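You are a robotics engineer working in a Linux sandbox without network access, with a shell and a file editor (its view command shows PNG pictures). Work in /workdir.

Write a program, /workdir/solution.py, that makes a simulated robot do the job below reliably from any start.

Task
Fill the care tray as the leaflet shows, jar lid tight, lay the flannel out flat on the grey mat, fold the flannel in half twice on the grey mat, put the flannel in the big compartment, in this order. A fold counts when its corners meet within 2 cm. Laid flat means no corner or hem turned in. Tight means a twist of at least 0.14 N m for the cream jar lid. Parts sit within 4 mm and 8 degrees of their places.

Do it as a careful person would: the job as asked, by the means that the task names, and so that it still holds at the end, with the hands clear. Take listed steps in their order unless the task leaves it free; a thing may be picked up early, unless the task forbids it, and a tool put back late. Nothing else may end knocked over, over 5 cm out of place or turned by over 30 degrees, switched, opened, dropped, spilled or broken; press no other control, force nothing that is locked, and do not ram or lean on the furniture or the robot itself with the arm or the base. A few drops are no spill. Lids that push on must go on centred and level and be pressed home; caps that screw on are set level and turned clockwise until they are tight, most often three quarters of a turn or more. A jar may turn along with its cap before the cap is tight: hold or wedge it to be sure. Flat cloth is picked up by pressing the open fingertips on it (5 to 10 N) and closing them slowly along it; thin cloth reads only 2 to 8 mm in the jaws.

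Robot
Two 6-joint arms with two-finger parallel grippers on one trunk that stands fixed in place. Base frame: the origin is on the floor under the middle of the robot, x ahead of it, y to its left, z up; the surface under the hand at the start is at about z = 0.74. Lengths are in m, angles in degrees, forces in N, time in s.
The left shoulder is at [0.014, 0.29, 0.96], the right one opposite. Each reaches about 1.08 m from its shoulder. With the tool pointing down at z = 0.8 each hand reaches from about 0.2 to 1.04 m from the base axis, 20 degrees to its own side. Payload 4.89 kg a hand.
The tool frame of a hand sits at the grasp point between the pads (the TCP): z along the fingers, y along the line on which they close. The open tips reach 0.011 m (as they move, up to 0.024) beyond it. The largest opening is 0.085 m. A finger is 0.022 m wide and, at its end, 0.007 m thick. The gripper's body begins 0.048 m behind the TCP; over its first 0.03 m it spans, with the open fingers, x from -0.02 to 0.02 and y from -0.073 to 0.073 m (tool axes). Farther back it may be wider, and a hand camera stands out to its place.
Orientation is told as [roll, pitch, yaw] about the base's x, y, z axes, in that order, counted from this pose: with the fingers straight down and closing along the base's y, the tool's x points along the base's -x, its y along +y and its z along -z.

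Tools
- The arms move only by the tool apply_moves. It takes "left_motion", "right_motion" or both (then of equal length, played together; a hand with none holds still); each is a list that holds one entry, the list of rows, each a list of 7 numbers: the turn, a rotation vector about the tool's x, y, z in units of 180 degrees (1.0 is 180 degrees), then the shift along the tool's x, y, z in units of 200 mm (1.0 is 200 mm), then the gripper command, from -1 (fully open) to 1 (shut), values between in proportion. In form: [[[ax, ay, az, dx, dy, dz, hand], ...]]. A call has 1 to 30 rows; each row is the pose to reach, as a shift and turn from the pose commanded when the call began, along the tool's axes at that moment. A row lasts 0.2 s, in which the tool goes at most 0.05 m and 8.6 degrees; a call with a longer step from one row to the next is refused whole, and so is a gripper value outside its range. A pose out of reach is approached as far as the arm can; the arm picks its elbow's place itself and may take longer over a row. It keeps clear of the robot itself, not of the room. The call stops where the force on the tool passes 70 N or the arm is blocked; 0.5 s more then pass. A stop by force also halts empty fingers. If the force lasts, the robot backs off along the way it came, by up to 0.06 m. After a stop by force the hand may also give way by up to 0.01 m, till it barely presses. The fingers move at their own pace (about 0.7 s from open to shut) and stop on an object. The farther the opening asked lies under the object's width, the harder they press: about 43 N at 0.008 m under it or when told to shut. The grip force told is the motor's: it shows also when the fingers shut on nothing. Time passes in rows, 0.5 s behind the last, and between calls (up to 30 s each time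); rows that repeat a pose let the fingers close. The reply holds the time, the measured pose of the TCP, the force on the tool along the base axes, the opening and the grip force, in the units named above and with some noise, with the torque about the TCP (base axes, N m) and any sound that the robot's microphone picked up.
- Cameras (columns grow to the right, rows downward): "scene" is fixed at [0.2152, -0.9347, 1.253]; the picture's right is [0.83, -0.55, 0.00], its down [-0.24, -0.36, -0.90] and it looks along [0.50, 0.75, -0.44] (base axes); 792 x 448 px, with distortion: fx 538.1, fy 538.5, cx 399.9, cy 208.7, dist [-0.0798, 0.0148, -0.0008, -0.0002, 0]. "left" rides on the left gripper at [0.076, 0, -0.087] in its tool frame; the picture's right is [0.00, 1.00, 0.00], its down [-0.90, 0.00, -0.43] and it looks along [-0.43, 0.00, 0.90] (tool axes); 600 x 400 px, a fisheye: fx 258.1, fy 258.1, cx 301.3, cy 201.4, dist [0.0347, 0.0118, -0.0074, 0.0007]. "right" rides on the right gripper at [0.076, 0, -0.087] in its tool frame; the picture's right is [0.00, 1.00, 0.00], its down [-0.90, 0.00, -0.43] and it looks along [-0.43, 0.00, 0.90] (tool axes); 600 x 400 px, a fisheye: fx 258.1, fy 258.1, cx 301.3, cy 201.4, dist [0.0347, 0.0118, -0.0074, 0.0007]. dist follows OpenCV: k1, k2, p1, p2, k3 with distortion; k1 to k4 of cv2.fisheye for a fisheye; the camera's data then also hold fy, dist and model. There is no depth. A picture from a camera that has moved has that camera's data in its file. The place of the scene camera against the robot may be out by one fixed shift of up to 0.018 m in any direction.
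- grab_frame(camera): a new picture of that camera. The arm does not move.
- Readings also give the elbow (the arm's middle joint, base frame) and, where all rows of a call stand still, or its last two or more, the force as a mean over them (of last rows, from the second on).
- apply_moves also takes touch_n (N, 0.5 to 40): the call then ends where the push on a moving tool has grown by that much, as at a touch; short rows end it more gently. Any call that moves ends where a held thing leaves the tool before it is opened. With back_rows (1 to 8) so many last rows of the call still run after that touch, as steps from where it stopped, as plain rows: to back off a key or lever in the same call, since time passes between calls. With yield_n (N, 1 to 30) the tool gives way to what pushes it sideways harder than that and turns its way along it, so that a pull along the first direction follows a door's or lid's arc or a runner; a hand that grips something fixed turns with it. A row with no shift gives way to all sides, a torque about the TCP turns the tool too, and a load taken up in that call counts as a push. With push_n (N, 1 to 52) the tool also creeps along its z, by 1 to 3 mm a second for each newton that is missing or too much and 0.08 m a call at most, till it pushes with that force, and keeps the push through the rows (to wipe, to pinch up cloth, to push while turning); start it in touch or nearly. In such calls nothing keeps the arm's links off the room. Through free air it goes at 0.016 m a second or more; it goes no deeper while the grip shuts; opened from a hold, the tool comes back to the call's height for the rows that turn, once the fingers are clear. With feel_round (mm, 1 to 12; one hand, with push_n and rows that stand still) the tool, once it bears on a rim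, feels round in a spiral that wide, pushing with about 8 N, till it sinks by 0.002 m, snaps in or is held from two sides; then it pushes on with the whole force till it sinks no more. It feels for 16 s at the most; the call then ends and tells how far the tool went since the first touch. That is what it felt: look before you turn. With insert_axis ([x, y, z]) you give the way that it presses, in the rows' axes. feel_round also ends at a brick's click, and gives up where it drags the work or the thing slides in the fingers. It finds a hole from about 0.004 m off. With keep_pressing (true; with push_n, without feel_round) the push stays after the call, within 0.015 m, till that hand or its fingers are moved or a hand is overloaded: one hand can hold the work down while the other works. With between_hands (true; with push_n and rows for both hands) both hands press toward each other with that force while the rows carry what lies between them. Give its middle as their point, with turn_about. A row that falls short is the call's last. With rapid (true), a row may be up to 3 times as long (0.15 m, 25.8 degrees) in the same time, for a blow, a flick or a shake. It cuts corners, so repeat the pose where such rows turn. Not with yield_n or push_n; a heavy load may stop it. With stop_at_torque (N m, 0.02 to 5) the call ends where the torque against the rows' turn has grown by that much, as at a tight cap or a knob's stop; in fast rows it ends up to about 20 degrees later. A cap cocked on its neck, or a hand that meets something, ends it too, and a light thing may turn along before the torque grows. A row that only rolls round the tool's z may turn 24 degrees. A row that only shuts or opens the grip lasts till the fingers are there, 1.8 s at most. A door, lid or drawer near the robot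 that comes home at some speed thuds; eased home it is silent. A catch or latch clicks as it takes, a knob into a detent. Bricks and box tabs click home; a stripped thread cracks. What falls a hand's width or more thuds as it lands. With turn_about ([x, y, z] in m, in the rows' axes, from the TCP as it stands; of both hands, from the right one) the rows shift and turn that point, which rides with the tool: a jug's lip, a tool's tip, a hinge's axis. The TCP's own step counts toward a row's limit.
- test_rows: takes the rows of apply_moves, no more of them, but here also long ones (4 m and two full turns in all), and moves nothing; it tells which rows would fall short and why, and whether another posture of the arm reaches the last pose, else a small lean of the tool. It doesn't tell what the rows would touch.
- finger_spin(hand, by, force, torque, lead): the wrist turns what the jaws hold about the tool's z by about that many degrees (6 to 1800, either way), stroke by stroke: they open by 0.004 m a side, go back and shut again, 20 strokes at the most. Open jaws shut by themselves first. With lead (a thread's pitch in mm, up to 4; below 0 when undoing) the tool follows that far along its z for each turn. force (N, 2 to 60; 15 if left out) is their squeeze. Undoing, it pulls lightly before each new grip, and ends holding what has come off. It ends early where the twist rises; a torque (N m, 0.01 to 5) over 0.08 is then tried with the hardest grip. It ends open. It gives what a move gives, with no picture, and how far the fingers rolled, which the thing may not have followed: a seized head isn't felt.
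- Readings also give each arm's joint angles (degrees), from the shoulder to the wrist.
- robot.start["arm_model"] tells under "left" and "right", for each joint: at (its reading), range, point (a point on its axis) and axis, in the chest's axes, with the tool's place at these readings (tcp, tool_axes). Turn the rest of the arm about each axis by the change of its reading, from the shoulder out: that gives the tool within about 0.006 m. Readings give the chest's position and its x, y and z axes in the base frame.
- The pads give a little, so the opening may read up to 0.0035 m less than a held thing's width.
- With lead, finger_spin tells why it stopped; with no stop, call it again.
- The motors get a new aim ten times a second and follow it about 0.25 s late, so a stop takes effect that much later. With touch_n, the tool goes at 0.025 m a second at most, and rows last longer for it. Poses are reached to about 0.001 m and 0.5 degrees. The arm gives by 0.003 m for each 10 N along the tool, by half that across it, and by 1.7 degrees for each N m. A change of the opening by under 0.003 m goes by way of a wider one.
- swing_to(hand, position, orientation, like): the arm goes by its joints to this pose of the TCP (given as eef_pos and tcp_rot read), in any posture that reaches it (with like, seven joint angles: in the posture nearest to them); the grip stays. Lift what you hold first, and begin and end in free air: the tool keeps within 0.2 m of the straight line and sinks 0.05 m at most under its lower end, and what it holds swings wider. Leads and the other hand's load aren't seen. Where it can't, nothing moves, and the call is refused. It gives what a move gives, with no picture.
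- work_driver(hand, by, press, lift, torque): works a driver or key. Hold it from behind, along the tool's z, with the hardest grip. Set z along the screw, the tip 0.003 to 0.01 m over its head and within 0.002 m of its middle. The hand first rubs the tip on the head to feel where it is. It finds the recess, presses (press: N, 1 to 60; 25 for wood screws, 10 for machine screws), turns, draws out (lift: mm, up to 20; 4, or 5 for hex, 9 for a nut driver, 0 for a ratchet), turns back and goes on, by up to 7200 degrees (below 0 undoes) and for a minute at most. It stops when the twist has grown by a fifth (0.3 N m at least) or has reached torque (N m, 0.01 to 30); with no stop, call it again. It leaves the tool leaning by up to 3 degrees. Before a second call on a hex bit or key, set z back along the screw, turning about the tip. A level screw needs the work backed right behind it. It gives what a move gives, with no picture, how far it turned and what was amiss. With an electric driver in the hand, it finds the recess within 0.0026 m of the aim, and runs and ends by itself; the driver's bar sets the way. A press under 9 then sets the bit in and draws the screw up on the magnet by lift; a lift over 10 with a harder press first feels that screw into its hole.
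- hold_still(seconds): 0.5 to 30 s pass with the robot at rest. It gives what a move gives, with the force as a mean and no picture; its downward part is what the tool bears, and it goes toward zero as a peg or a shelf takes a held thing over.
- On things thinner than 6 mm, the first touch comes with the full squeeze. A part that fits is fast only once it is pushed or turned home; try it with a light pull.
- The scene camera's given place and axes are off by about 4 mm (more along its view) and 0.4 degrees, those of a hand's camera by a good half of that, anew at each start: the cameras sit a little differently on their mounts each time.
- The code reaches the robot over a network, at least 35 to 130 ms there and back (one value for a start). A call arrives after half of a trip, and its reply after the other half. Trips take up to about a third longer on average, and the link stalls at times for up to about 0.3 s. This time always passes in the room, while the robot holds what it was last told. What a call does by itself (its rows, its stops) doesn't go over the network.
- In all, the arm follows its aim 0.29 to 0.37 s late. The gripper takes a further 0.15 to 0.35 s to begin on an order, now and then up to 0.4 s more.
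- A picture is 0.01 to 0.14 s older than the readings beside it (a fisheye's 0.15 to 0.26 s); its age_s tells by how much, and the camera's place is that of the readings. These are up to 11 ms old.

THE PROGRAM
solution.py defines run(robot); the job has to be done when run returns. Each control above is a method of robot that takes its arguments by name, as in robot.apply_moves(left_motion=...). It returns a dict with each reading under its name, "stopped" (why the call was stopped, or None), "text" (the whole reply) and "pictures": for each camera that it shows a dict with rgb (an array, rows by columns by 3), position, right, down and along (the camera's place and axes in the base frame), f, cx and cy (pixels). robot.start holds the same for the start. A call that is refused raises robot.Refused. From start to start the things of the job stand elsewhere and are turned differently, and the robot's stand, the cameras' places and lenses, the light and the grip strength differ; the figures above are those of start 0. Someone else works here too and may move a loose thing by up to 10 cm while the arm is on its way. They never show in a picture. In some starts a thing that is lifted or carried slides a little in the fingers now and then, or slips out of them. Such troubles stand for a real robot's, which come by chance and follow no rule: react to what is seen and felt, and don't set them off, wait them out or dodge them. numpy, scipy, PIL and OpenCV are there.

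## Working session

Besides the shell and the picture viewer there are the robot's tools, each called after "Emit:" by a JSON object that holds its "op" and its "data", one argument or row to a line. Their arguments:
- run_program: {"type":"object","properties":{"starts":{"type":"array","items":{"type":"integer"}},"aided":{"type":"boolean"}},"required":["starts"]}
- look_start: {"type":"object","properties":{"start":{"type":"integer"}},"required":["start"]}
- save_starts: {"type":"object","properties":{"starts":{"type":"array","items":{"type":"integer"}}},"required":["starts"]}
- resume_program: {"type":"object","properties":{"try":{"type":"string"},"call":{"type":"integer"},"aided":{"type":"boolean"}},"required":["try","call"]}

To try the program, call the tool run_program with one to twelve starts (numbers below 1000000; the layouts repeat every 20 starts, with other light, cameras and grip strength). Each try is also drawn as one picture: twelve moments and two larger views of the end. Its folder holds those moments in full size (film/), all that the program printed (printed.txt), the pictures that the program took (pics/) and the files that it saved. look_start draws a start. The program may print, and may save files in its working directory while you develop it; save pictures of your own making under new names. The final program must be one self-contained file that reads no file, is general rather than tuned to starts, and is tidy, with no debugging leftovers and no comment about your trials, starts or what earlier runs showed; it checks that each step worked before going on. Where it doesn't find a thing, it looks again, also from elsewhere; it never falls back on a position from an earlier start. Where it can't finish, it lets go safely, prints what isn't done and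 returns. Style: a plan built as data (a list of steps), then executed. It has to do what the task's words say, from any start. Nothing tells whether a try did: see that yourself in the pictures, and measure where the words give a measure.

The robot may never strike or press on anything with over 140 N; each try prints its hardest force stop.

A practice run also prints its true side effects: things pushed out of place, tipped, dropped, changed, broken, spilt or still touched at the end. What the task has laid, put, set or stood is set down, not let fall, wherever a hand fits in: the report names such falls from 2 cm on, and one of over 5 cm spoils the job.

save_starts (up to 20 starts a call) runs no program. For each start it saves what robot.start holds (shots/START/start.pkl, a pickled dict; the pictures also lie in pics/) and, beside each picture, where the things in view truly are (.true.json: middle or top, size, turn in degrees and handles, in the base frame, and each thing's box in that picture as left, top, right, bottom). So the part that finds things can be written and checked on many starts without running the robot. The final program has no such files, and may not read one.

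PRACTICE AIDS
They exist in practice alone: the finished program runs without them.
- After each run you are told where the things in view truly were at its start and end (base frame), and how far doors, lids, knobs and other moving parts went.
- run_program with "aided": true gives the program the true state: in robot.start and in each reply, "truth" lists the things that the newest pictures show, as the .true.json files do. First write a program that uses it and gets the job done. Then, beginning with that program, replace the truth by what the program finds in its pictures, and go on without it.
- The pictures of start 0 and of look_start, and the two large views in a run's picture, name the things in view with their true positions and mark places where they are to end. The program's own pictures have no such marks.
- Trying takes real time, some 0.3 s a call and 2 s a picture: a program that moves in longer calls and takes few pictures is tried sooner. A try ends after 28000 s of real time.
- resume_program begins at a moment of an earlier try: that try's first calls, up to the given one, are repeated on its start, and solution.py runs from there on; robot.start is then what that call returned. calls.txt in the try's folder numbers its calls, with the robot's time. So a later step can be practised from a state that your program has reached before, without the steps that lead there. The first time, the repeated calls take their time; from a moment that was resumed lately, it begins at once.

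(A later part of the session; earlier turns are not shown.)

```bash
cd /workdir && cat src/e_cloth.py
```

```text
# ---------------------------------------------------------------- seeing the flannel

CLOTH = 0.26
PINCH_Z = MAT_TOP + 0.002 + TIP

Tip = namedtuple("Tip", "xy angle inward rough")


class Cloth:
    """The flannel's silhouette: its points, its outline and the tips that stick out of it."""

    def __init__(self, chart, contour):
        self.chart = chart
        self.mask = cv2.drawContours(np.zeros(chart.seen.shape, np.uint8), [contour], 0, 1, -1)
        self.points = chart.xy[self.mask > 0]
        self.outline = chart.place(contour)
        self.middle = self.points.mean(0)
        self.share = len(self.points) * chart.cell ** 2 / CLOTH ** 2
        rim = cv2.dilate(self.mask, np.ones((7, 7))) > 0
        self.whole = chart.seen[rim].all() and not (rim[[0, -1]].any() or rim[:, [0, -1]].any())
        self.tips = self.find_tips(contour[:, 0])

    def find_tips(self, contour):
        cell = self.chart.cell
        radius = round(0.024 / cell)
        disc = cv2.circle(np.zeros((2 * radius + 1,) * 2, np.float32), (radius, radius), radius, 1, -1)
        filled = cv2.filter2D(self.mask.astype(np.float32), -1, disc / disc.sum(), borderType=cv2.BORDER_CONSTANT)
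        angles = 360 * filled[contour[:, 1], contour[:, 0]] - 12
        light = cv2.GaussianBlur(np.log(self.chart.rgb[..., :2].sum(-1) + 10), (0, 0), 0.002 / cell)
        slope = np.hypot(*np.gradient(light, cell))
        inner = cv2.erode(self.mask, np.ones((round(0.011 / cell),) * 2)) > 0
        tips = []
        for k in np.argsort(angles):
            xy = self.outline[k]
            if angles[k] > 145:
                break
            if (angles[k] > angles[np.linalg.norm(self.outline - xy, axis=1) < 0.018].min()
                    or any(np.linalg.norm(xy - tip.xy) < 0.02 for tip in tips)):
                continue
            near = np.linalg.norm(self.chart.xy - xy, axis=-1) < 0.04
            rough = np.percentile(slope[near & inner], 90) if (near & inner).any() else 50.0
            tips.append(Tip(xy, angles[k], unit(self.chart.xy[near & (self.mask > 0)].mean(0) - xy), rough))
        return tips

    def box(self, forward):
        """The rectangle along the straight sides: its pose, with x nearest to forward, and its size."""
        _, _, turn = cv2.minAreaRect((self.outline[:, ::-1] * 1000).astype(np.float32))
        yaw = forward + wrap(-turn - forward, 90)
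        local = (self.outline - self.middle) @ yawed(yaw)[:2, :2]
        low, high = local.min(0), local.max(0)
        for axis in (0, 1):
            central = np.abs(local[:, 1 - axis]) < 0.8 * high[1 - axis]
            low[axis] = np.median(local[central & (local[:, axis] < 0), axis])
            high[axis] = np.median(local[central & (local[:, axis] > 0), axis])
        return Pose(at(self.middle + yawed(yaw)[:2, :2] @ (low + high) / 2, MAT_TOP), yawed(yaw)), high - low

    def edge_at(self, xy, inward):
        """Where the silhouette begins on the line through xy that runs inward."""
        offsets = self.points - xy
        on_line = np.abs(offsets @ across(inward)) < 0.005
        return xy + inward * (offsets[on_line] @ inward).min() if on_line.any() else xy

    def corners(self, forward):
        """The outermost points toward near right, near left, far left and far right."""
        return np.array([self.outline[(self.outline @ heading(forward + turn)).argmax()]
                         for turn in (-135, 135, 45, -45)])


def spot_cloth(views, middle, reach, z=MAT_TOP + 0.003):
    chart = Chart(views, middle - reach, middle + reach, z, 0.001 if reach < 0.35 else 0.002)
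    _, red, blue = shades(cv2.GaussianBlur(chart.rgb, (0, 0), 1.0))
    yellow = (blue < -0.47) & (red > -0.12) & (red < 0.32) & chart.seen
    yellow = cv2.morphologyEx(yellow.astype(np.uint8), cv2.MORPH_OPEN, np.ones((4, 4)))
    contours, _ = cv2.findContours(yellow, cv2.RETR_EXTERNAL, cv2.CHAIN_APPROX_NONE)
    largest = max(contours, key=cv2.contourArea, default=None)
    if largest is None or cv2.contourArea(largest) * chart.cell ** 2 < 0.1 * CLOTH ** 2:
        return None
    return Cloth(chart, largest)


def see_cloth(job, middle, height=0.36):
    """Looks at the flannel with the left camera until all of it is in the picture."""
    job.park("right")
    elsewhere = [job.mat.xy + offset for offset in ((0, 0.25), (0, 0), (-0.2, 0.15), (-0.15, -0.1))]
    views = []
    for _ in range(7):
        views.append(job.look("left", middle, height))
        cloth = spot_cloth(views, middle, 0.3)
        if cloth is not None and cloth.whole and np.linalg.norm(cloth.middle - middle) < 0.07:
            job.cloth = cloth
            return cloth
        if cloth is not None:
            middle, height = cloth.middle, max(height, 0.36) + 0.04 * (not cloth.whole)
            height = min(height, 0.44)
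        elif elsewhere:
            middle, height = elsewhere.pop(0), 0.42
    raise Trouble("the flannel is not to be seen")


# ---------------------------------------------------------------- handling the flannel

Nip = namedtuple("Nip", "xy closing opening sweep tilt", defaults=[0.0, 0.0])
P = dict(peek=True, fend=0.008, bare=0.018, binner=0.045, linset=0.003, rinset=0.008, style="along", open=0.032, edge=0.008, inset=0.013, diag=0.024, push=8, press=7, wider=0.008, steps=10, more=0.3, ntilt=3, rounds=16,
         fopen=0.034, finset=0.014, ftilt=20, fwipe=0.015, bite=0.028, sweep=0.5, btilt=55, etilt=45, give=0.0, taut=1.5, slack=0.001, yawl=180, lbite=0.035, rbite=0.028, rtwice=False, stwice=True, first=45, yawr=20, ainset=0.012, aopen=0.034, f2tilt=0,
         boff=0.012, aoff=0.0, run=0.18, sbite=0.035, ssweep=0.5, stilt=20)


def nip_yaw(nip, near):
    return near + wrap(bearing(nip.closing) - 90 - near, 180)


def pinch(job, nips, yaws, until=SHUT, hover=0.87):
    """Presses the fingertips on the cloth and shuts them; tells whether every hand has caught it."""
    arms = job.arms

    def at_height(hand, z):
        nip = nips[hand]
        return tipped(arms, hand, upright(nip.xy, z, nip_yaw(nip, yaws[hand])), -nip.closing, nip.tilt)

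    arms.move(**{hand: [nips[hand].opening, at_height(hand, hover)] for hand in nips})
    arms.move(0.03, **{hand: [at_height(hand, min(hover, PINCH_Z + 0.015))] for hand in nips})
    arms.move(0.005, **{hand: [at_height(hand, PINCH_Z + 0.001)] for hand in nips})
    count = int((min(nip.opening for nip in nips.values()) - until) / 0.0033) + 1
    arms.play({hand: [(arms.pose(hand).shifted(at(nip.closing, 0) * nip.sweep * (nip.opening - opening)), opening)
                      for opening in [nip.opening] * 3 + [*np.linspace(nip.opening, until, count), until]]
               for hand, nip in nips.items()}, push_n=P["push"])
    return all(holding_cloth(job, hand) for hand in nips)


def lift_off(job, hands):
    arms = job.arms
    arms.move(0.03, **{hand: [arms.pose(hand).shifted(0.02 * UP),
                              arms.leaning(hand, upright(arms.pose(hand).xy, 0.88, arms.pose(hand).yaw))]
                       for hand in hands})


def let_go(job, hands, onward=np.zeros(2), opening=0.03):
    """Opens the fingers, strokes on along the cloth and lifts the hands."""
    arms = job.arms
    arms.move(0.01, **{hand: [opening, arms.pose(hand).shifted(at(onward, 0))] for hand in hands})
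    lift_off(job, hands)


def unpinch(job, nips):
    """Undoes a pinch with the fingertips pressed on the cloth, which draws the pleat out again."""
    arms = job.arms
    openings = {hand: (nip.opening + P["wider"]) * np.r_[0, 0, 0, np.linspace(0, 1, P["steps"]), 1] for hand, nip in nips.items()}
    arms.play({hand: [(arms.pose(hand).shifted(-at(nip.closing, 0) * (nip.sweep + P["more"]) * opening), opening) for opening in openings[hand]]
               for hand, nip in nips.items()}, push_n=P["press"])
    lift_off(job, nips)


def holding_cloth(job, hand):
    return job.arms.opening[hand] == SHUT and job.arms.width(hand) > 0.0007


def draw_out(job, hand):
    """Draws the flannel that hangs from one hand out over the mat, so that it lies as a kite."""
    arms = job.arms
    middle = job.mat.xy + (-0.06, 0.06 - 0.02 * SIDE[hand])

    def over_mat(y, z):
        return arms.leaning(hand, upright(middle + (0, SIDE[hand] * y), z, -90 * SIDE[hand]))

    now = arms.pose(hand)
    arms.go(hand, arms.leaning(hand, upright(now.xy, max(now.p[2], 0.98), now.yaw)), over_mat(-0.15, 1.15))
    arms.go(hand, over_mat(-0.15, 1.11), over_mat(0.12, 0.80), over_mat(0.17, PINCH_Z + 0.005), step=0.03)
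    let_go(job, [hand])


def drag_out(job, tip):
    """Hangs the flannel from one tip and draws it out; tells whether the tip was caught."""
    if not pinch(job, {"left": Nip(tip.xy + 0.016 * tip.inward, across(tip.inward), 0.034)}, {"left": 0}):
        return False
    draw_out(job, "left")
    return True


def put_cloth_down(job):
    """After a mishap: lays down whatever still hangs from a hand, and takes the hands away."""
    arms = job.arms
    for _ in range(4):
        holder = next((hand for hand in HANDS if holding_cloth(job, hand) and arms.pose(hand).p[2] > 0.82), None)
        others = [hand for hand in HANDS if hand != holder]
        try:
            arms.move(**{hand: [max(arms.opening[hand], 0.03)] for hand in others})
            job.park(*others)
            return holder and draw_out(job, holder)
        except Blocked as blocked:
            log("BLOCKED AGAIN", blocked)
    raise Trouble("the hands cannot get clear")


def in_step(*stations):
    return {hand: [station[hand] for station in stations] for hand in HANDS}


class Line:
    """Both hands holding the flannel, moved together as the two ends of a line."""

    def __init__(self, job, nips):
        self.arms = job.arms
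        left, right = (nips[hand].xy + nips[hand].sweep * nips[hand].opening * nips[hand].closing for hand in HANDS)
        self.middle, self.span = (left + right) / 2, np.linalg.norm(left - right)
        self.turn = wrap(bearing(left - right) - 90)
        self.twist = {hand: wrap(nip_yaw(nips[hand], self.turn - SIDE[hand] * 50) - self.turn) for hand in HANDS}
        self.yaws = {hand: self.turn + self.twist[hand] for hand in HANDS}

    def at(self, middle, z, turn=0.0, slack=0.0, tilt=0.0):
        poses = {}
        for hand in HANDS:
            pose = upright(middle + SIDE[hand] * (self.span - slack) / 2 * heading(turn + 90), z, turn + self.twist[hand])
            pose = self.arms.leaning(hand, Pose(pose.p, turned(at(heading(turn + 90), 0) * np.radians(tilt)) @ pose.R))
            poses[hand] = pose.shifted(-TIP * (UP + pose.R[:, 2]))
        return poses

    def pull_taut(self, middle, z):
        for _ in range(2):
            track = self.arms.track(in_step(self.at(middle, z, slack=max(-0.11, self.span - 1.42 * CLOTH))), 0.002)
            taut = self.arms.play({hand: poses[:30] for hand, poses in track.items()}, touch_n=2.5)["stopped"]
            self.span = np.linalg.norm(np.subtract(*(self.arms.pose(hand).carry((0, 0, TIP)) for hand in HANDS)))
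            if taut:
                break


def spread(job, cloth, tips, neat):
    """Lifts the flannel by two tips, pulls it taut between them and draws it out over the mat."""
    arms, mat = job.arms, job.mat
    left, right = sorted(tips, key=lambda tip: -tip.xy[1])
    along = unit(left.xy - right.xy)
    inward = across(along) * np.sign(across(along) @ (cloth.middle - left.xy))
    nips = {}
    for hand, tip in zip(HANDS, (left, right)):
        sideways = -SIDE[hand] * along
        if not neat:
            nips[hand] = Nip(tip.xy + 0.016 * tip.inward, inward, 0.034)
        elif P["style"] == "along":
            xy = cloth.edge_at(tip.xy + 0.02 * sideways + P["inset"] * inward, sideways)
            xy = cloth.edge_at(xy + (P["edge"] + P["open"] / 2) * sideways, inward) + P["inset"] * inward
            nips[hand] = Nip(xy, sideways, P["open"], 0.5)
        else:
            diagonal = unit(inward + sideways)
            nips[hand] = Nip(tip.xy + P["diag"] * diagonal, across(diagonal), P["open"])
    line = Line(job, nips)
    if not pinch(job, nips, line.yaws):
        return False
    way = -np.sign(inward[0]) if neat else 1.0
    lane = 0.005 if neat else 0.05
    start = mat.xy + (-0.23 if way > 0 else 0.16, lane)
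    high = TABLE + TIP + (0.29 if neat else 0.36)
    arms.move(0.04, **in_step(*(line.at(line.middle + share ** 1.5 * (start - line.middle), 0.8 + share * (high - 0.8),
                                        line.turn * (1 - share ** 2), 0.008) for share in (0, 0.25, 0.5, 0.75, 1))))
    line.span -= 0.008
    line.pull_taut(start, high)
    end = mat.xy + (0.10 if way > 0 else -0.135, lane)
    arms.move(0.03, **in_step(line.at(start + (0.01 * way, 0), high - 0.03, slack=0.006),
                              line.at(end - (0.05 * way, 0), 0.795, slack=0.006),
                              line.at(end, PINCH_Z + 0.002, slack=0.006)))
    log("SPREAD", neat, way, line.span)
    if neat:
        unpinch(job, nips)
    else:
        let_go(job, HANDS)
    return True


def within_grasp(job, hand, xy):
    """Whether a hand gets down there, clear of the tray and of the leaflet behind the mat."""
    return (job.room_beside_tray(xy) > 0.035 and xy[0] < job.mat.p[0] + MAT_SIZE[0] / 2 + 0.005
            and np.linalg.norm(xy - job.arms.shoulder[hand][:2]) < 0.97)


def best_pair(job, cloth, shunned):
    """The two tips that are most likely the ends of one hem, and how far they are from looking so."""
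    best = (np.inf, None)
    for a in cloth.tips:
        for b in cloth.tips:
            length = np.linalg.norm(a.xy - b.xy)
            along = unit(a.xy - b.xy)
            if not (0.78 * CLOTH < length < 1.25 * CLOTH and along[1] > 0.6
                    and within_grasp(job, "left", a.xy) and within_grasp(job, "right", b.xy)):
                continue
            side = (cloth.points - a.xy) @ across(along)
            beyond = min((side > 0.005).mean(), (side < -0.005).mean())
            cost = abs(length - CLOTH) / 0.02 + beyond / 0.04 + max(0, abs(along[0]) - 0.5)
            cost += sum(max(0, abs(tip.angle - 90) - 8) / 25 + min(tip.rough, 30) / 25 + 2 * shunned(tip) for tip in (a, b))
            if cost < best[0]:
                best = (cost, (a, b))
    return best


def best_tip(job, cloth, shunned):
    """The sharpest tip within grasp, or else the middle of the flannel."""
    tips = [tip for tip in cloth.tips if within_grasp(job, "left", tip.xy)]
    return min(tips, key=lambda tip: tip.angle + 40 * shunned(tip) + 40 * (tip.xy[1] > job.mat.p[1] + 0.15),
               default=Tip(cloth.middle, 180, heading(0), 0))


def lies_flat(job, cloth):
    """Whether the whole square shows, with its corners out, and all of it is on the mat."""
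    box, size = cloth.box(job.mat.yaw)
    ideal = box.carry([(x * size[0] / 2, y * size[1] / 2, 0) for x, y in ((-1, -1), (-1, 1), (1, 1), (1, -1))])
    corners = cloth.corners(box.yaw)
    on_mat = np.abs(job.mat.inverse().carry(np.c_[corners, np.zeros(4)])[:, :2]) < MAT_SIZE / 2
    log("flat?", cloth.share, size, np.linalg.norm(corners - ideal[:, :2], axis=1), on_mat.all())
    return (cloth.share > 0.99 and size.min() > CLOTH - 0.004 and on_mat.all()
            and np.linalg.norm(corners - ideal[:, :2], axis=1).max() < 0.02)


def lay_flat(job):
    """Works the flannel out, round by round, until the whole square shows on the mat."""
    middle = job.mat.xy + (0, 0.26) if job.cloth is None else job.cloth.middle
    missed = []

    def shunned(tip):
        return sum(np.linalg.norm(tip.xy - xy) < 0.015 for xy in missed)

    for attempt in range(P["rounds"]):
        cloth = see_cloth(job, middle)
        cost, tips = best_pair(job, cloth, shunned)
        if lies_flat(job, cloth):
            return show(job, cloth, "FLAT")
        if cost > 9 or cloth.share < 0.3:
            tips = [best_tip(job, cloth, shunned)]
        show(job, cloth, "%.1f" % cost, tips)
        try:
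            if len(tips) == 1:
                caught = drag_out(job, *tips)
            else:
                caught = spread(job, cloth, tips, all(abs(tip.angle - 90) < 20 for tip in tips) and cloth.share > 0.55)
        except Blocked as blocked:
            log("BLOCKED", blocked)
            caught = False
        if not caught:
            log("MISSED")
            missed += [tip.xy for tip in tips]
            put_cloth_down(job)
        middle = job.mat.xy - (0.03, -0.03)
    raise Trouble("the flannel does not lie flat")


def tipped(arms, hand, pose, toward, degrees):
    """The pose with the gripper's body tipped toward a side, about its fingertips."""
    axes = turned(at(across(toward), 0) * np.radians(degrees)) @ pose.R
    axes = arms.leaning(hand, Pose(pose.carry((0, 0, TIP)) - TIP * axes[:, 2], axes)).R
    return Pose(pose.carry((0, 0, TIP)) - TIP * axes[:, 2], axes)


def pinch_layers(job, hand, edge, inward, yaw, bite, twice=True):
    """Gathers all layers at an edge: the first nip bares the lowest layer, and the second takes it along."""
    def nip(outer, inner, tilt):
        return {hand: Nip(edge + inward * (outer + inner) / 2, inward, inner - outer, 0.5, tilt)}

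    if not twice:
        return pinch(job, nip(-0.006, bite, 2), {hand: yaw})
    pinch(job, nip(-0.004, bite - 0.002, 0), {hand: yaw}, until=bite - 0.018)
    job.arms.go(hand, job.arms.pose(hand).shifted(0.008 * UP))
    return pinch(job, nip(0.007, bite, 1.5), {hand: yaw}, hover=PINCH_Z + 0.008)


def fold_once(job):
    """Lifts the flannel by the middles of its side hems, so that it hangs in half, and lays it down so."""
    arms, mat = job.arms, job.mat
    cloth = see_cloth(job, job.cloth.middle, 0.33)
    box, size = cloth.box(mat.yaw)
    near_right, near_left, far_left, far_right = cloth.corners(box.yaw)
    nips = {}
    for hand, far, near in (("left", far_left, near_left), ("right", far_right, near_right)):
        inward = -SIDE[hand] * box.R[:2, 1]
        nips[hand] = Nip(cloth.edge_at((far + near) / 2, inward) + P["finset"] * inward, box.R[:2, 0], P["fopen"])
    line = Line(job, nips)
    if not pinch(job, nips, line.yaws):
        let_go(job, HANDS)
        raise Trouble("the hem was not caught")
    high, turn = PINCH_Z + CLOTH / 2, -70
    way = heading(turn)
    end = mat.xy + (-0.01, 0) + 0.055 * way
    start = end - 0.18 * way
    arms.move(0.02, **in_step(*(line.at(line.middle + share * (start - line.middle), high + 0.015, line.turn + share * (turn - line.turn))
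                                for share in np.linspace(0, 1, 8))))
    arms.move(0.015, **in_step(line.at(start + 0.015 * way, high - 0.022, turn), line.at(end - 0.04 * way, PINCH_Z + 0.025, turn, tilt=P["ftilt"]),
                               line.at(end, PINCH_Z + 0.005, turn, tilt=P["ftilt"])))
    let_go(job, HANDS, way * P["fwipe"])
    cloth = see_cloth(job, end - 0.06 * way, 0.3)
    show(job, cloth, "fold1")


def fold_again(job):
    """Lifts the strip by its middle, so that it hangs in half, and lays it down so."""
    arms, cloth, mat = job.arms, job.cloth, job.mat
    box, size = cloth.box(20)
    way, left = -box.R[:2, 0], box.R[:2, 1]
    yaws = {"left": wrap(box.yaw + P["yawl"]), "right": box.yaw}
    tips = {}

    def holding(hand, shift, height, outward, tilt=0):
        pose = upright(tips[hand] + shift, MAT_TOP + TIP + height, yaws[hand])
        return tipped(arms, hand, tipped(arms, hand, pose, SIDE[hand] * left, outward), way, tilt)

    for hand in HANDS:
        inward = -SIDE[hand] * left
        edge = cloth.edge_at(box.xy - P["boff"] * way, inward)
        if not pinch_layers(job, hand, edge, inward, yaws[hand], P[hand[0] + "bite"], hand == "left" or P["rtwice"]):
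            raise Trouble("the strip was not caught")
        tips[hand] = arms.pose(hand).carry((0, 0, TIP))[:2]
        arms.go(hand, holding(hand, SIDE[hand] * left * P["give"], 0.012, P["first"]), step=0.01)
    arms.move(0.01, **{hand: [holding(hand, 0, 0.05, P["btilt"])] for hand in HANDS})
    arms.play(arms.track({hand: [holding(hand, SIDE[hand] * 0.02 * left, 0.05, P["btilt"])] for hand in HANDS}, 0.001), touch_n=P["taut"])
    tips = {hand: arms.pose(hand).carry((0, 0, TIP))[:2] - SIDE[hand] * P["slack"] * left for hand in HANDS}
    middle = np.mean(list(tips.values()), 0)

    def station(xy, *more):
        return {hand: holding(hand, xy - middle, *more) for hand in HANDS}

    end = mat.xy + 0.07 * way
    start, high = end - P["run"] * way, CLOTH / 2 + P["boff"]
    arms.move(0.02, **in_step(station(middle, high + 0.01, P["btilt"]), station(start, high + 0.01, P["btilt"])))
    arms.move(0.015, **in_step(station(start + 0.015 * way, high - 0.03, P["btilt"]), station(end - 0.04 * way, 0.04, P["btilt"], P["f2tilt"]),
                               station(end, 0.02, P["etilt"], P["f2tilt"])))
    arms.move(0.01, **{hand: [0.018, arms.pose(hand).shifted(at(SIDE[hand] * 0.035 * left, 0.015))] for hand in HANDS})
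    lift_off(job, HANDS)
    cloth = see_cloth(job, end - 0.06 * way, 0.28)
    show(job, cloth, "fold2")


def lay_down(job, hand, end, way, length, floor, yaw, run_up=0.05, tilt=0):
    """Lowers cloth that hangs from one hand so that it trails behind the hand and ends stretched out."""
    arms = job.arms

    def before_end(distance, height, lean=0):
        return tipped(arms, hand, upright(end - distance * way, floor + TIP + height, yaw), way, lean)

    arms.go(hand, before_end(length + run_up, length + 0.035), step=0.025)
    arms.go(hand, before_end(length + run_up - 0.015, length), before_end(0.03, 0.025, tilt), before_end(0, 0.005, tilt), step=0.015)




def stow(job):
    """Carries the folded flannel by its spine and lays it in the big compartment."""
    arms, cloth = job.arms, job.cloth
    box, size = cloth.box(20)
    inward = box.R[:2, 0]
    job.park("left")
    if not pinch_layers(job, "right", cloth.edge_at(box.xy, inward), inward, -60, P["sbite"], P["stwice"]):
        let_go(job, ["right"])
        raise Trouble("the folded flannel was not caught")
    middle = job.tray.carry(COMPARTMENT)[:2]
    yaw = wrap(job.tray.yaw, 90)
    way = heading(yaw - 90)
    here = arms.pose("right")
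    arms.go("right", upright(here.xy + 0.02 * inward, 0.84, here.yaw), upright(here.xy + 0.05 * inward, 0.95, here.yaw), step=0.03)
    arms.go("right", upright(middle - 0.07 * way, 0.95, yaw), step=0.03)
    lay_down(job, "right", middle + 0.05 * way, way, 0.105, TABLE + COMPARTMENT_FLOOR + 0.006, yaw, 0.015, P["stilt"])
    let_go(job, ["right"], opening=0.03)
    view = job.look("right", middle, 0.28)
    show(job, spot_cloth([view], middle, 0.19, TABLE + 0.014), "stowed")


def hang_in_half(job, line, end, turn, way):
    arms = job.arms
    high = PINCH_Z + CLOTH / 2
    start = end - P["run"] * way
    arms.move(0.02, **in_step(*(line.at(line.middle + share * (start - line.middle), high + 0.015, line.turn + share * (turn - line.turn))
                                for share in np.linspace(0, 1, 8))))
    if P["peek"]: peek(job, "left")
    tilt = P["ftilt"] * np.sign(way @ heading(turn))
    arms.move(0.015, **in_step(line.at(start + 0.015 * way, high - 0.022, turn), line.at(end - 0.04 * way, PINCH_Z + 0.025, turn, tilt=tilt),
                               line.at(end, PINCH_Z + P["fend"], turn, tilt=tilt)))
    let_go(job, HANDS, way * P["fwipe"])


def fold_two(job):
    arms, cloth, mat = job.arms, job.cloth, job.mat
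    box, size = cloth.box(20)
    along, left = box.R[:2, 0], box.R[:2, 1]
    middle = box.xy + P["aoff"] * along
    edge = cloth.edge_at(middle, -left)
    if P["bare"]:
        outer, inner = 0.008, P["binner"]
        pinch(job, {"left": Nip(edge - left * (outer + inner) / 2, -left, inner - outer, 0.5)}, {"left": 20}, until=inner - outer - P["bare"])
        arms.go("left", arms.opening["left"] + 0.006, arms.pose("left").shifted(0.03 * UP))
        if P["peek"]: peek(job, "left")
        lift_off(job, ["left"])
    nips = {"left": Nip(edge - P["linset"] * left, along, P["aopen"]), "right": Nip(cloth.edge_at(middle, left) + P["rinset"] * left, along, P["aopen"])}
    line = Line(job, nips)
    if not pinch(job, nips, line.yaws):
        raise Trouble("the strip was not caught")
    way = -heading(line.turn)
    end = mat.xy + 0.07 * way
    hang_in_half(job, line, end, line.turn, way)
    cloth = see_cloth(job, end - 0.06 * way, 0.28)
    show(job, cloth, "fold2")
```

```bash
cd /workdir && cat dev/exp.py; echo ------; cat dev/devlib.py; echo ------; cat dev/t6.py; echo -----; cat dev/t8.py; echo -----; cat dev/t10.py; echo; cat dev/mk
```

```text
def nip_at(xy, closing, near, outward, tilt):
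    yaw = near + wrap(bearing(closing) - 90 - near, 180)
    return lambda hand, z: tipped(arms, hand, upright(xy, z + 0.011 * np.sin(np.radians(tilt)), yaw), outward, tilt)

def pinch2(poses, opening, push=8):
    arms.move(**{h: [opening, f(h, 0.87)] for h, f in poses.items()})
    arms.move(0.03, **{h: [f(h, PINCH_Z + 0.015)] for h, f in poses.items()})
    arms.move(0.005, **{h: [f(h, PINCH_Z + 0.001)] for h, f in poses.items()})
    count = int(opening / 0.0033) + 1
    arms.play({h: [(arms.pose(h), o) for o in [opening] * 3 + [*np.linspace(opening, 0, count), 0]] for h in poses}, push_n=push)

class Bar:
    def __init__(s):
        s.poses = {h: arms.pose(h) for h in HANDS}
        l, r = (s.poses[h].carry((0, 0, TIP)) for h in HANDS)
        s.frame = Pose((l + r) / 2, yawed(bearing(l - r) - 90)); s.middle = s.frame.xy; s.turn = s.frame.yaw
    def at(s, xy, z, turn, tilt=0):
        f = Pose(at(xy, z - TIP), yawed(turn) @ turned(np.array([0, np.radians(tilt), 0])))
        return {h: f @ s.frame.inverse() @ s.poses[h] for h in HANDS}

def fold1(e):
    mat = job.mat
    cloth = see_cloth(job, job.cloth.middle, 0.33)
    box, size = cloth.box(mat.yaw)
    near_right, near_left, far_left, far_right = cloth.corners(box.yaw)
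    nips = {}
    for hand, far, near in (("left", far_left, near_left), ("right", far_right, near_right)):
        inward = -SIDE[hand] * box.R[:2, 1]
        nips[hand] = Nip(cloth.edge_at((far + near) / 2 - e / 2 * box.R[:2, 0], inward) + P["finset"] * inward, box.R[:2, 0], P["fopen"])
    line = Line(job, nips)
    assert pinch(job, nips, line.yaws)
    way = heading(-70); end = mat.xy + (-0.01, 0) + 0.055 * way
    P["fend"] = 0.005; P["peek"] = False
    hang_in_half(job, line, end, -70, way)
    cloth = see_cloth(job, end - 0.06 * way, 0.3); show(job, cloth, "fold1")

def fold2(tilt, low, rtilt=15, rinset=0.012, opening=0.034, aoff=0.0):
    cloth, mat = job.cloth, job.mat
    box, size = cloth.box(20)
    along, left = box.R[:2, 0], box.R[:2, 1]
    middle = box.xy + aoff * along
    edge = cloth.edge_at(middle, -left)
    pinch2({"left": nip_at(edge - (low + 0.011 * np.cos(np.radians(tilt))) * left, along, -70, left, tilt),
            "right": nip_at(cloth.edge_at(middle, left) + rinset * left, along, 110, -left, rtilt)}, opening)
    line = Bar(); way = -heading(line.turn); P["fend"] = 0.012; P["peek"] = True
    end = mat.xy + 0.07 * way
    hang_in_half(job, line, end, line.turn, way)
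    cloth = see_cloth(job, end - 0.06 * way, 0.28); show(job, cloth, "fold2")

job.cloth = see_cloth(job, job.mat.xy, 0.33); fold1(0.010); print(robot.n); fold2(25, 0.002); print(robot.n, STORY)
------

# ---- development only
import pickle, time, os, sys
class Spy:
    """Logs every call into log.txt and keeps the pictures."""
    def __init__(s, robot):
        s.r = robot; s.start = robot.start; s.Refused = robot.Refused; s.n = 0; s.read = {k: v for k, v in robot.start.items() if k != 'pictures'}; s.truth = {t['name']: t for t in robot.start.get('truth') or []}
    def __getattr__(s, name):
        def f(**kw):
            t = time.time(); rep = getattr(s.r, name)(**kw)
            if name != 'test_rows': s.n += 1
            for th in rep.get('truth') or []: s.truth[th['name']] = th
            s.read.update({k: v for k, v in rep.items() if k != 'pictures'})
            if name == 'grab_frame':
                pickle.dump({'pic': dict(rep['pictures'][kw['camera']]), 'cam': kw['camera'], 'read': s.read}, open('p%03d.pkl' % s.n, 'wb'))
                log('#%d pic %s' % (s.n, kw['camera']), fltxt(rep))
            elif name == 'test_rows': log('   test', rep['text'][:150])
            else:
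                hs = [h for h in HANDS if h + '_motion' in kw or kw.get('hand') == h]
                extra = [l for l in rep['text'].split('\n') if not l.startswith(('clock', 'left_', 'right_', 'chest', 'left joints', 'right joints'))]
                log('#%d %s t=%.0f' % (s.n, name[:5], rep['clock']), {k: v for k, v in kw.items() if 'motion' not in k} or '', *['%s %s %s F%s w%.4f' % (h[0], rep[h + '_eef_pos'], rep[h + '_tcp_rot'], rep[h + '_force'], rep[h + '_width']) for h in hs], *[e.replace('the force on the tool changed by as much as was asked; the commanded pose now lies on the row\'s line, as far along as the tool got', 'touch') for e in extra])
            return rep
        return f
def fltxt(rep):
    for t in rep.get('truth') or []:
        if t['name'] == 'flannel': return 'FL %s open %s top %s' % (t['own_corners'], t['lies_open'], t['top_z'])
    return ''
def log(*a):
    with open('log.txt', 'a') as f: print(*[np.round(x, 4).tolist() if isinstance(x, (np.ndarray, float)) else x for x in a], file=f)
def variant():
    import fcntl
    with open('/workdir/dev/queue', 'r+') as f:
        fcntl.flock(f, fcntl.LOCK_EX); L = f.read().strip().split('\n'); f.seek(0); f.truncate(); f.write('\n'.join(L[1:]) + '\n')
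    log('VARIANT', L[0]); return eval(L[0])
def load_view(f, mount=np.zeros(6)):
    d = pickle.load(open(f, 'rb')); r = d['read']; h = d['cam']
    tool = Pose(np.array(r[h + '_eef_pos']), Rotation.from_euler('xyz', r[h + '_tcp_rot'], degrees=True).as_matrix() @ DOWN)
    v = View(d['pic'], tool, r[h + '_width'], mount); v.truth = {t['name']: t for t in r.get('truth') or []}; v.hand = h; return v
def chart_image(ch): return np.ascontiguousarray(np.clip(ch.rgb * (0.35 + 0.65 * ch.seen[..., None]), 0, 255).astype(np.uint8)[::-1, ::-1, ::-1])
def chart_px(ch, p): return (int(round(ch.rgb.shape[1] - 1 - (p[1] - ch.low[1]) / ch.cell)), int(round(ch.rgb.shape[0] - 1 - (p[0] - ch.low[0]) / ch.cell)))
SHOWN = [0]; STORY = []
def show(job, cloth, tag, pair=None):
    ch = cloth.chart; im = chart_image(ch); t = job.arms.robot.truth.get('flannel')
    for tip in cloth.tips:
        cv2.circle(im, chart_px(ch, tip.xy), 3, (255, 0, 0), -1); cv2.putText(im, '%d/%d' % (tip.angle, tip.rough), chart_px(ch, tip.xy), 0, 0.45, (255, 255, 255), 1)
    if pair: cv2.line(im, chart_px(ch, pair[0].xy), chart_px(ch, pair[-1].xy), (255, 0, 255), 1 if len(pair) > 1 else 9)
    txt = '%s s%.2f' % (tag, cloth.share)
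    if t:
        c = np.array(t['own_corners'])
        for q in c: cv2.circle(im, chart_px(ch, q), 2, (0, 0, 255), -1)
        txt += ' o%.2f' % t['lies_open']
        D = np.linalg.norm(c[:, None] - c[None], axis=-1); d = np.sort(D[np.triu_indices(4, 1)])
        if tag == 'fold1': txt += ' gap %d %d' % tuple(d[:2] * 1000)
        if tag in ('fold2', 'stowed'): txt += ' gap %d' % (d[-1] * 1000)
        if tag in ('fold1', 'fold2', 'stowed'):
            b = cloth.box(20 if tag != 'stowed' else wrap(job.tray.yaw, 90) + 90)[0]; loc = np.round(((c - c.mean(0)) @ b.R) * 1000).astype(int); log('LOC', tag, loc.tolist(), np.round(cloth.box(20)[1] * 1000)); STORY.append(str(loc.tolist()).replace(' ', ''))
    x, y = chart_px(ch, cloth.middle); r = 200; im = cv2.copyMakeBorder(im, r, r, r, r, cv2.BORDER_CONSTANT)[y:y + 2 * r, x:x + 2 * r].copy()
    cv2.putText(im, txt, (5, 390), 0, 0.6, (0, 0, 0), 4); cv2.putText(im, txt, (5, 390), 0, 0.6, (255, 255, 255), 1)
    cv2.imwrite('c%02d.png' % SHOWN[0], im); SHOWN[0] += 1
    STORY.append(txt)
    log('SHOW', job.arms.robot.n, txt, fltxt({'truth': [t] if t else []}))
def start_number(): return int(os.getcwd().split('start')[-1])
def snap(job, cam, xy=None): pass
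def peek(job, hand):
    rgb = job.arms.call('grab_frame', camera=hand)['pictures'][hand]['rgb']; im = np.ascontiguousarray(rgb[:, 100:500, ::-1])
    cv2.putText(im, '%s w%.1f' % (hand, job.arms.width(hand) * 1e3), (5, 20), 0, 0.7, (255, 255, 255), 2)
    cv2.imwrite('c%02d.png' % SHOWN[0], im); SHOWN[0] += 1
def own_sheet(cols=6, scale=0.8):
    import glob; sys.path.insert(0, '/workdir/dev'); from mont import mont
    fs = sorted(glob.glob('c??.png'))
    if fs: mont(fs, cols, '/workdir/view/e.png', scale)
def err(job, part, pose):
    t = job.arms.robot.truth.get(part.name)
    if not t: return ''
    e = (pose.carry((0, 0, part.height / 2)) - t['centre']) * 1e3
    return 'ERR %s yaw %.0f tilt %s' % (np.round(e @ yawed(job.arms.pose('right').yaw), 1).tolist(), wrap(pose.yaw - t['yaw'], part.symmetry) if part.symmetry else 0, t['tilt'])
------
def run(robot):
    robot = Spy(robot); job = Job(Arms(robot)); n = start_number()
    try:
        find_mat(job); log('mat', job.mat.p, job.mat.yaw, job.mount_error['left'])
        t = robot.truth['care tray']; job.tray = Pose(np.array(t['centre']), yawed(t['yaw']))
        for cycle in range(2):
            P.update(boff=(0.010, 0.013)[(n + cycle) % 2], f2tilt=(0, 15)[n // 2 % 2]); log('CYCLE', P['boff'], P['f2tilt'])
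            try:
                lay_flat(job); fold_once(job); fold_again(job)
            except Trouble as e:
                log('TROUBLE', e); STORY.append('TROUBLE %s' % e); put_cloth_down(job)
        stow(job)
    except Trouble as e: print('TROUBLE', e); log('TROUBLE', e)
    open('story.txt', 'w').write('\n'.join(STORY))
-----
def run(robot):
    import glob, json
    robot = Spy(robot); job = Job(Arms(robot)); n = start_number()
    l = next(l for f in sorted(glob.glob('/workdir/runs/*_start%d/log.txt' % n))[::-1] for l in open(f) if l.startswith('mat '))
    p, yaw, mount = eval(l[4:].replace('] ', '], ', 1).replace(' [', ', [').replace(',, ', ', '))
    job.mat = Pose(np.array(p), yawed(yaw)); job.mount_error['left'] = np.array(mount)
    sys.path.insert(0, '/workdir/dev'); from truth import truth
    t = truth(n % 20)['care tray']; job.tray = Pose(np.array(t['centre']), yawed(t['yaw']))
    try: exec(open("/workdir/dev/exp.py").read(), dict(globals(), job=job, robot=robot, arms=job.arms, N=n))
    except Trouble as e: print('TROUBLE', e); log('TROUBLE', e)
    finally: own_sheet()
-----
def run(robot):
    robot = Spy(robot); job = Job(Arms(robot)); n = start_number()
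    P.update(trust=True, spinf=20, torque=(0.18, 0.25)[n % 2], lead=(2, 3)[n // 2 % 2])
    try:
        find_mat(job); log('mat', job.mat.p, job.mat.yaw, job.mount_error['left'])
        find_tray(job); note_places(job)
        for part in PARTS[:5]: seat_part(job, part)
        screw_lid(job)
        clear_mat(job)
        job.look("right", job.tray.xy, 0.3); job.park("right")
    except Trouble as e: print('TROUBLE', e); log('TROUBLE', e)

#!/bin/sh
cd /workdir; cat src/*.py dev/devlib.py dev/$1.py > solution.py; python3 -c "import solution"
```

```bash
cd /workdir && ls runs | tail -8; grep -n "cream jar lid" runs/028_start55/log.txt | cut -c1-260 | head; n=$(grep -n "SIGHT cream jar lid" runs/028_start55/log.txt | tail -1 | cut -d: -f1); sed -n "$((n-2)),$((n+22))p" runs/028_start55/log.txt | cut -c1-330
```

```text
027_start5
027_start7
028_start41
028_start42
028_start43
028_start47
028_start52
028_start55
137:SIGHT cream jar lid 1.391 0.95 [0.4726, -0.2992, 0.74] 0.0 ERR [0.5, 0.3, 0.0] yaw 0 tilt 0
143:HELD cream jar lid 0.45 expected ERR [12.1, 2.9, -40.2] yaw 0 tilt 35 seen ERR [8.3, 2.9, -44.3] yaw 0 tilt 35 [-0.0027, 0.0027, -0.004]
151:{'name': 'cream jar lid', 'centre': [0.827, -0.217, 0.847], 'size': [0.041, 0.041, 0.014], 'yaw': 38.0, 'tilt': 35, 'foot_top_z': [0.824, 0.869]}
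166:{'name': 'cream jar lid', 'centre': [-0.208, -0.14, 0.021], 'size': [0.041, 0.041, 0.014], 'yaw': -50.0, 'tilt': 90, 'foot_top_z': [-0.002, 0.043]} {'name': 'shoe cream jar', 'centre': [0.835, -0.228, 0.782], 'size': [0.044, 0.044, 0.044], 'yaw': -8.0, 'ti
#101 apply t=180  r [0.4685, -0.2993, 0.8172] [-0.1, 0.0, -44.9] F[-0.3, 0.4, -0.6] w0.0852
#102 pic right FL [[0.594, 0.443, 0.742], [0.685, 0.391, 0.741], [0.789, 0.386, 0.741], [0.716, 0.522, 0.741]] open 0.27 top 0.799
SIGHT cream jar lid 1.391 0.95 [0.4726, -0.2992, 0.74] 0.0 ERR [0.5, 0.3, 0.0] yaw 0 tilt 0
#103 apply t=182  r [0.4739, -0.2996, 0.7878] [-0.1, 0.0, -44.9] F[0.7, 0.3, -0.3] w0.0552
#104 apply t=184 {'touch_n': 6} r [0.472, -0.2994, 0.7649] [-0.1, 0.0, -44.9] F[-0.2, -0.8, 0.3] w0.0552
#105 apply t=186  r [0.4721, -0.2994, 0.765] [-0.1, 0.0, -44.9] F[-0.3, -0.6, -0.3] w0.0407
#106 apply t=190  r [0.8342, -0.2268, 0.8428] [0.3, -0.8, -60.4] F[0.4, 1.0, -0.2] w0.0400
#107 pic right FL [[0.594, 0.443, 0.742], [0.685, 0.391, 0.741], [0.789, 0.386, 0.741], [0.716, 0.522, 0.741]] open 0.27 top 0.799
HELD cream jar lid 0.45 expected ERR [12.1, 2.9, -40.2] yaw 0 tilt 35 seen ERR [8.3, 2.9, -44.3] yaw 0 tilt 35 [-0.0027, 0.0027, -0.004]
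FOLLOW [-0.0002, 0.0004, 0.0003] 0.88
#108 apply t=191  r [0.835, -0.2254, 0.8332] [0.4, -0.3, -59.8] F[-0.5, 0.5, -0.2] w0.0400
#109 apply t=192  r [0.8351, -0.2263, 0.8344] [0.4, -0.3, -59.8] F[0.1, -0.8, 0.1] w0.0400
#110 apply t=193  r [0.8349, -0.2257, 0.8343] [0.3, -0.8, -60.4] F[0.5, 0.3, -0.3] w0.0400
#111 apply t=195 {'touch_n': 3} r [0.8357, -0.2254, 0.8242] [0.3, -0.7, -60.3] F[-0.7, -0.2, 1.0] w0.0406 stopped in row 10 (right hand): touch
LID -0.0008
#112 pic right FL [[0.594, 0.443, 0.742], [0.685, 0.391, 0.741], [0.789, 0.386, 0.741], [0.716, 0.522, 0.741]] open 0.27 top 0.799
{'name': 'cream jar lid', 'centre': [0.827, -0.217, 0.847], 'size': [0.041, 0.041, 0.014], 'yaw': 38.0, 'tilt': 35, 'foot_top_z': [0.824, 0.869]}
#113 finge t=225 {'hand': 'right', 'by': 720, 'force': 20, 'torque': 0.25, 'lead': 3} r [0.8355, -0.225, 0.8278] [-0.2, -0.4, 20.5] F[0.3, 0.4, -0.2] w0.0003 heard: thud, thud fingers rolled: 91.0 strokes: 3 stopped: the grip shut on nothing
clock: 224.9
left_eef_pos: [0.4803, 0.6265, 1.0162]
left_tcp_rot: [-0.3, -0.1, -0.2]
left_force: [-0.4, 0.3, -0.7]
left_mean force: [-0.09, -0.16, -0.21]
left_moment: [-0.01, 0.02, 0.02]
left_width: 0.0852
```

```bash
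cd /workdir && for s in runs/028_start*; do echo $s; grep -E "^(PUT|LID|TROUBLE)" $s/log.txt | cut -c1-100 | tr '\n' ';'; echo; grep -o "t=[0-9]*" $s/log.txt | tail -1; done
```

```text
runs/028_start41
PUT black polish tin -0.0004;PUT brown polish tin 0.0014;PUT suede block -0.001;PUT horsehair brush -0.0014;PUT shoe cream jar -0.0019;LID -0.0013;
t=239
runs/028_start42
PUT black polish tin 0.0087;TROUBLE stopped in row 9 (right hand): the held thing left the tool; the commanded pose is now the m;TROUBLE stopped in row 10 (right hand): the held thing left the tool; the commanded pose is now the ;PUT brown polish tin 0.0045;TROUBLE the suede block was not caught;PUT suede block 0.0014;PUT horsehair brush 0.0006;TROUBLE stopped in row 8 (right hand): the held thing left the tool; the commanded pose is now the m;PUT shoe cream jar 0.0099;LID 0.0061;
t=370
runs/028_start43
PUT black polish tin -0.0006;PUT brown polish tin 0.0001;PUT suede block 0.0001;PUT horsehair brush -0.0015;PUT shoe cream jar -0.0014;LID -0.0008;
t=222
runs/028_start47
PUT black polish tin 0.0006;PUT brown polish tin 0.0014;PUT suede block 0.002;PUT horsehair brush -0.0005;TROUBLE stopped in row 13 (right hand): the held thing left the tool; the commanded pose is now the ;TROUBLE stopped in row 9 (right hand): the held thing left the tool; the commanded pose is now the m;PUT shoe cream jar 0.0034;TROUBLE the cream jar lid was not caught;
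t=194
runs/028_start52
PUT black polish tin -0.001;PUT brown polish tin -0.0;PUT suede block 0.0008;PUT horsehair brush -0.0006;PUT shoe cream jar 0.0035;LID -0.0017;
t=235
runs/028_start55
PUT black polish tin -0.0003;PUT brown polish tin -0.0008;PUT suede block -0.0002;PUT horsehair brush 0.0174;PUT shoe cream jar -0.0017;LID -0.0008;
t=233
```

```bash
cd /workdir && for s in 41 42 43 52; do echo $s; grep -E "finge t" runs/028_start$s/log.txt | cut -c1-260; grep -E "^TRAY" runs/028_start$s/log.txt | cut -c1-90; grep -E "^\{'name': 'cream jar lid'" runs/028_start$s/log.txt | tail -1 | sed 's/.size.: [^]]*\]//g' | cut -c1-520; grep -E "^right_moment|^right_mean" runs/028_start$s/log.txt; done; python3 -c "
import json,glob
f=sorted(glob.glob('shots/0/pics/*scene.true.json')+glob.glob('shots/0/*scene.true.json'))[0]
for t in json.load(open(f)):
    print(t if isinstance(t,str) else {k:v for k,v in t.items() if k!='box'})
" | cut -c1-420 | head -30
```

```text
41
#110 finge t=232 {'hand': 'right', 'by': 720, 'force': 20, 'torque': 0.25, 'lead': 2} r [0.7352, -0.2508, 0.8207] [-0.3, -0.9, -18.4] F[-0.5, -0.1, 0.3] w0.0610 fingers rolled: 552.0 strokes: 6 stopped: the twist at the wrist rose to the torque asked for
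TRAY [0.6065, -0.1962, 0.74] -88.0898 0.9328 [-0.002, -0.0012, 0.0002, -0.0074, 0.0025, -0
{'name': 'cream jar lid', 'centre': [0.735, -0.251, 0.801], , 'yaw': 27.0, 'tilt': 0, 'foot_top_z': [0.794, 0.808]} {'name': 'shoe cream jar', 'centre': [0.735, -0.251, 0.782], , 'yaw': 86.0, 'tilt': 0, 'foot_top_z': [0.76, 0.804]} {'name': 'care tray', 'centre': [0.612, -0.183, 0.756], , 'yaw': -94.0, 'tilt': 0, 'foot_top_z': [0.74, 0.772]}
42
#153 finge t=307 {'hand': 'right', 'by': 720, 'force': 20, 'torque': 0.18, 'lead': 3} r [0.5186, -0.1961, 0.8284] [0.8, 0.2, -64.9] F[-0.2, -0.3, 0.3] w0.0605 fingers rolled: 720.0 strokes: 5
#155 finge t=335 {'hand': 'right', 'by': 720, 'force': 20, 'torque': 0.18, 'lead': 3} r [0.5189, -0.1959, 0.8274] [0.3, 0.7, -87.5] F[-0.6, -0.1, -0.6] w0.0605 fingers rolled: 205.0 strokes: 3 stopped: the twist at the wrist rose to the torque asked for
TRAY [0.6171, -0.1006, 0.74] 160.6146 0.895 [0.0008, -0.0003, -0.0028, -0.0018, 0.0003, 0.
TRAY [0.6203, -0.2878, 0.7372] 159.6836 0.9494 [0.0, 0.0, 0.0, 0.0, 0.0, 0.0]
{'name': 'cream jar lid', 'centre': [0.519, -0.196, 0.802], , 'yaw': -157.0, 'tilt': 1, 'foot_top_z': [0.795, 0.81]} {'name': 'shoe cream jar', 'centre': [0.519, -0.196, 0.783], , 'yaw': -110.0, 'tilt': 1, 'foot_top_z': [0.761, 0.805]} {'name': 'care tray', 'centre': [0.618, -0.095, 0.758], , 'yaw': 160.0, 'tilt': 1, 'foot_top_z': [0.74, 0.776]}
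43
#113 finge t=213 {'hand': 'right', 'by': 720, 'force': 20, 'torque': 0.25, 'lead': 3} r [0.8097, -0.3604, 0.8225] [0.1, 0.6, -92.6] F[0.9, 0.3, -0.8] w0.0603 fingers rolled: 512.0 strokes: 5 stopped: the twist at the wrist rose to the torque asked for
TRAY [0.6817, -0.3032, 0.74] -89.5412 0.9267 [-0.0013, 0.0005, -0.0036, -0.0033, 0.0002, 0
{'name': 'cream jar lid', 'centre': [0.81, -0.361, 0.801], , 'yaw': 17.0, 'tilt': 0, 'foot_top_z': [0.794, 0.808]} {'name': 'shoe cream jar', 'centre': [0.81, -0.361, 0.782], , 'yaw': 173.0, 'tilt': 0, 'foot_top_z': [0.76, 0.804]} {'name': 'care tray', 'centre': [0.688, -0.289, 0.756], , 'yaw': -96.0, 'tilt': 0, 'foot_top_z': [0.74, 0.772]}
52
#112 finge t=226 {'hand': 'right', 'by': 720, 'force': 20, 'torque': 0.18, 'lead': 2} r [0.9257, -0.2651, 0.8237] [1.7, 0.1, -82.2] F[-0.2, -0.3, -0.7] w0.0608 fingers rolled: 508.0 strokes: 5 stopped: the twist at the wrist rose to the torque asked for
TRAY [0.7976, -0.2054, 0.74] -89.3971 0.9217 [-0.0014, 0.002, -0.0019, -0.0017, 0.0068, -0
{'name': 'cream jar lid', 'centre': [0.926, -0.264, 0.801], , 'yaw': 30.0, 'tilt': 0, 'foot_top_z': [0.794, 0.808]} {'name': 'shoe cream jar', 'centre': [0.926, -0.264, 0.782], , 'yaw': -96.0, 'tilt': 0, 'foot_top_z': [0.76, 0.804]} {'name': 'care tray', 'centre': [0.804, -0.193, 0.756], , 'yaw': -95.0, 'tilt': 0, 'foot_top_z': [0.74, 0.772]}
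time_s
things
```

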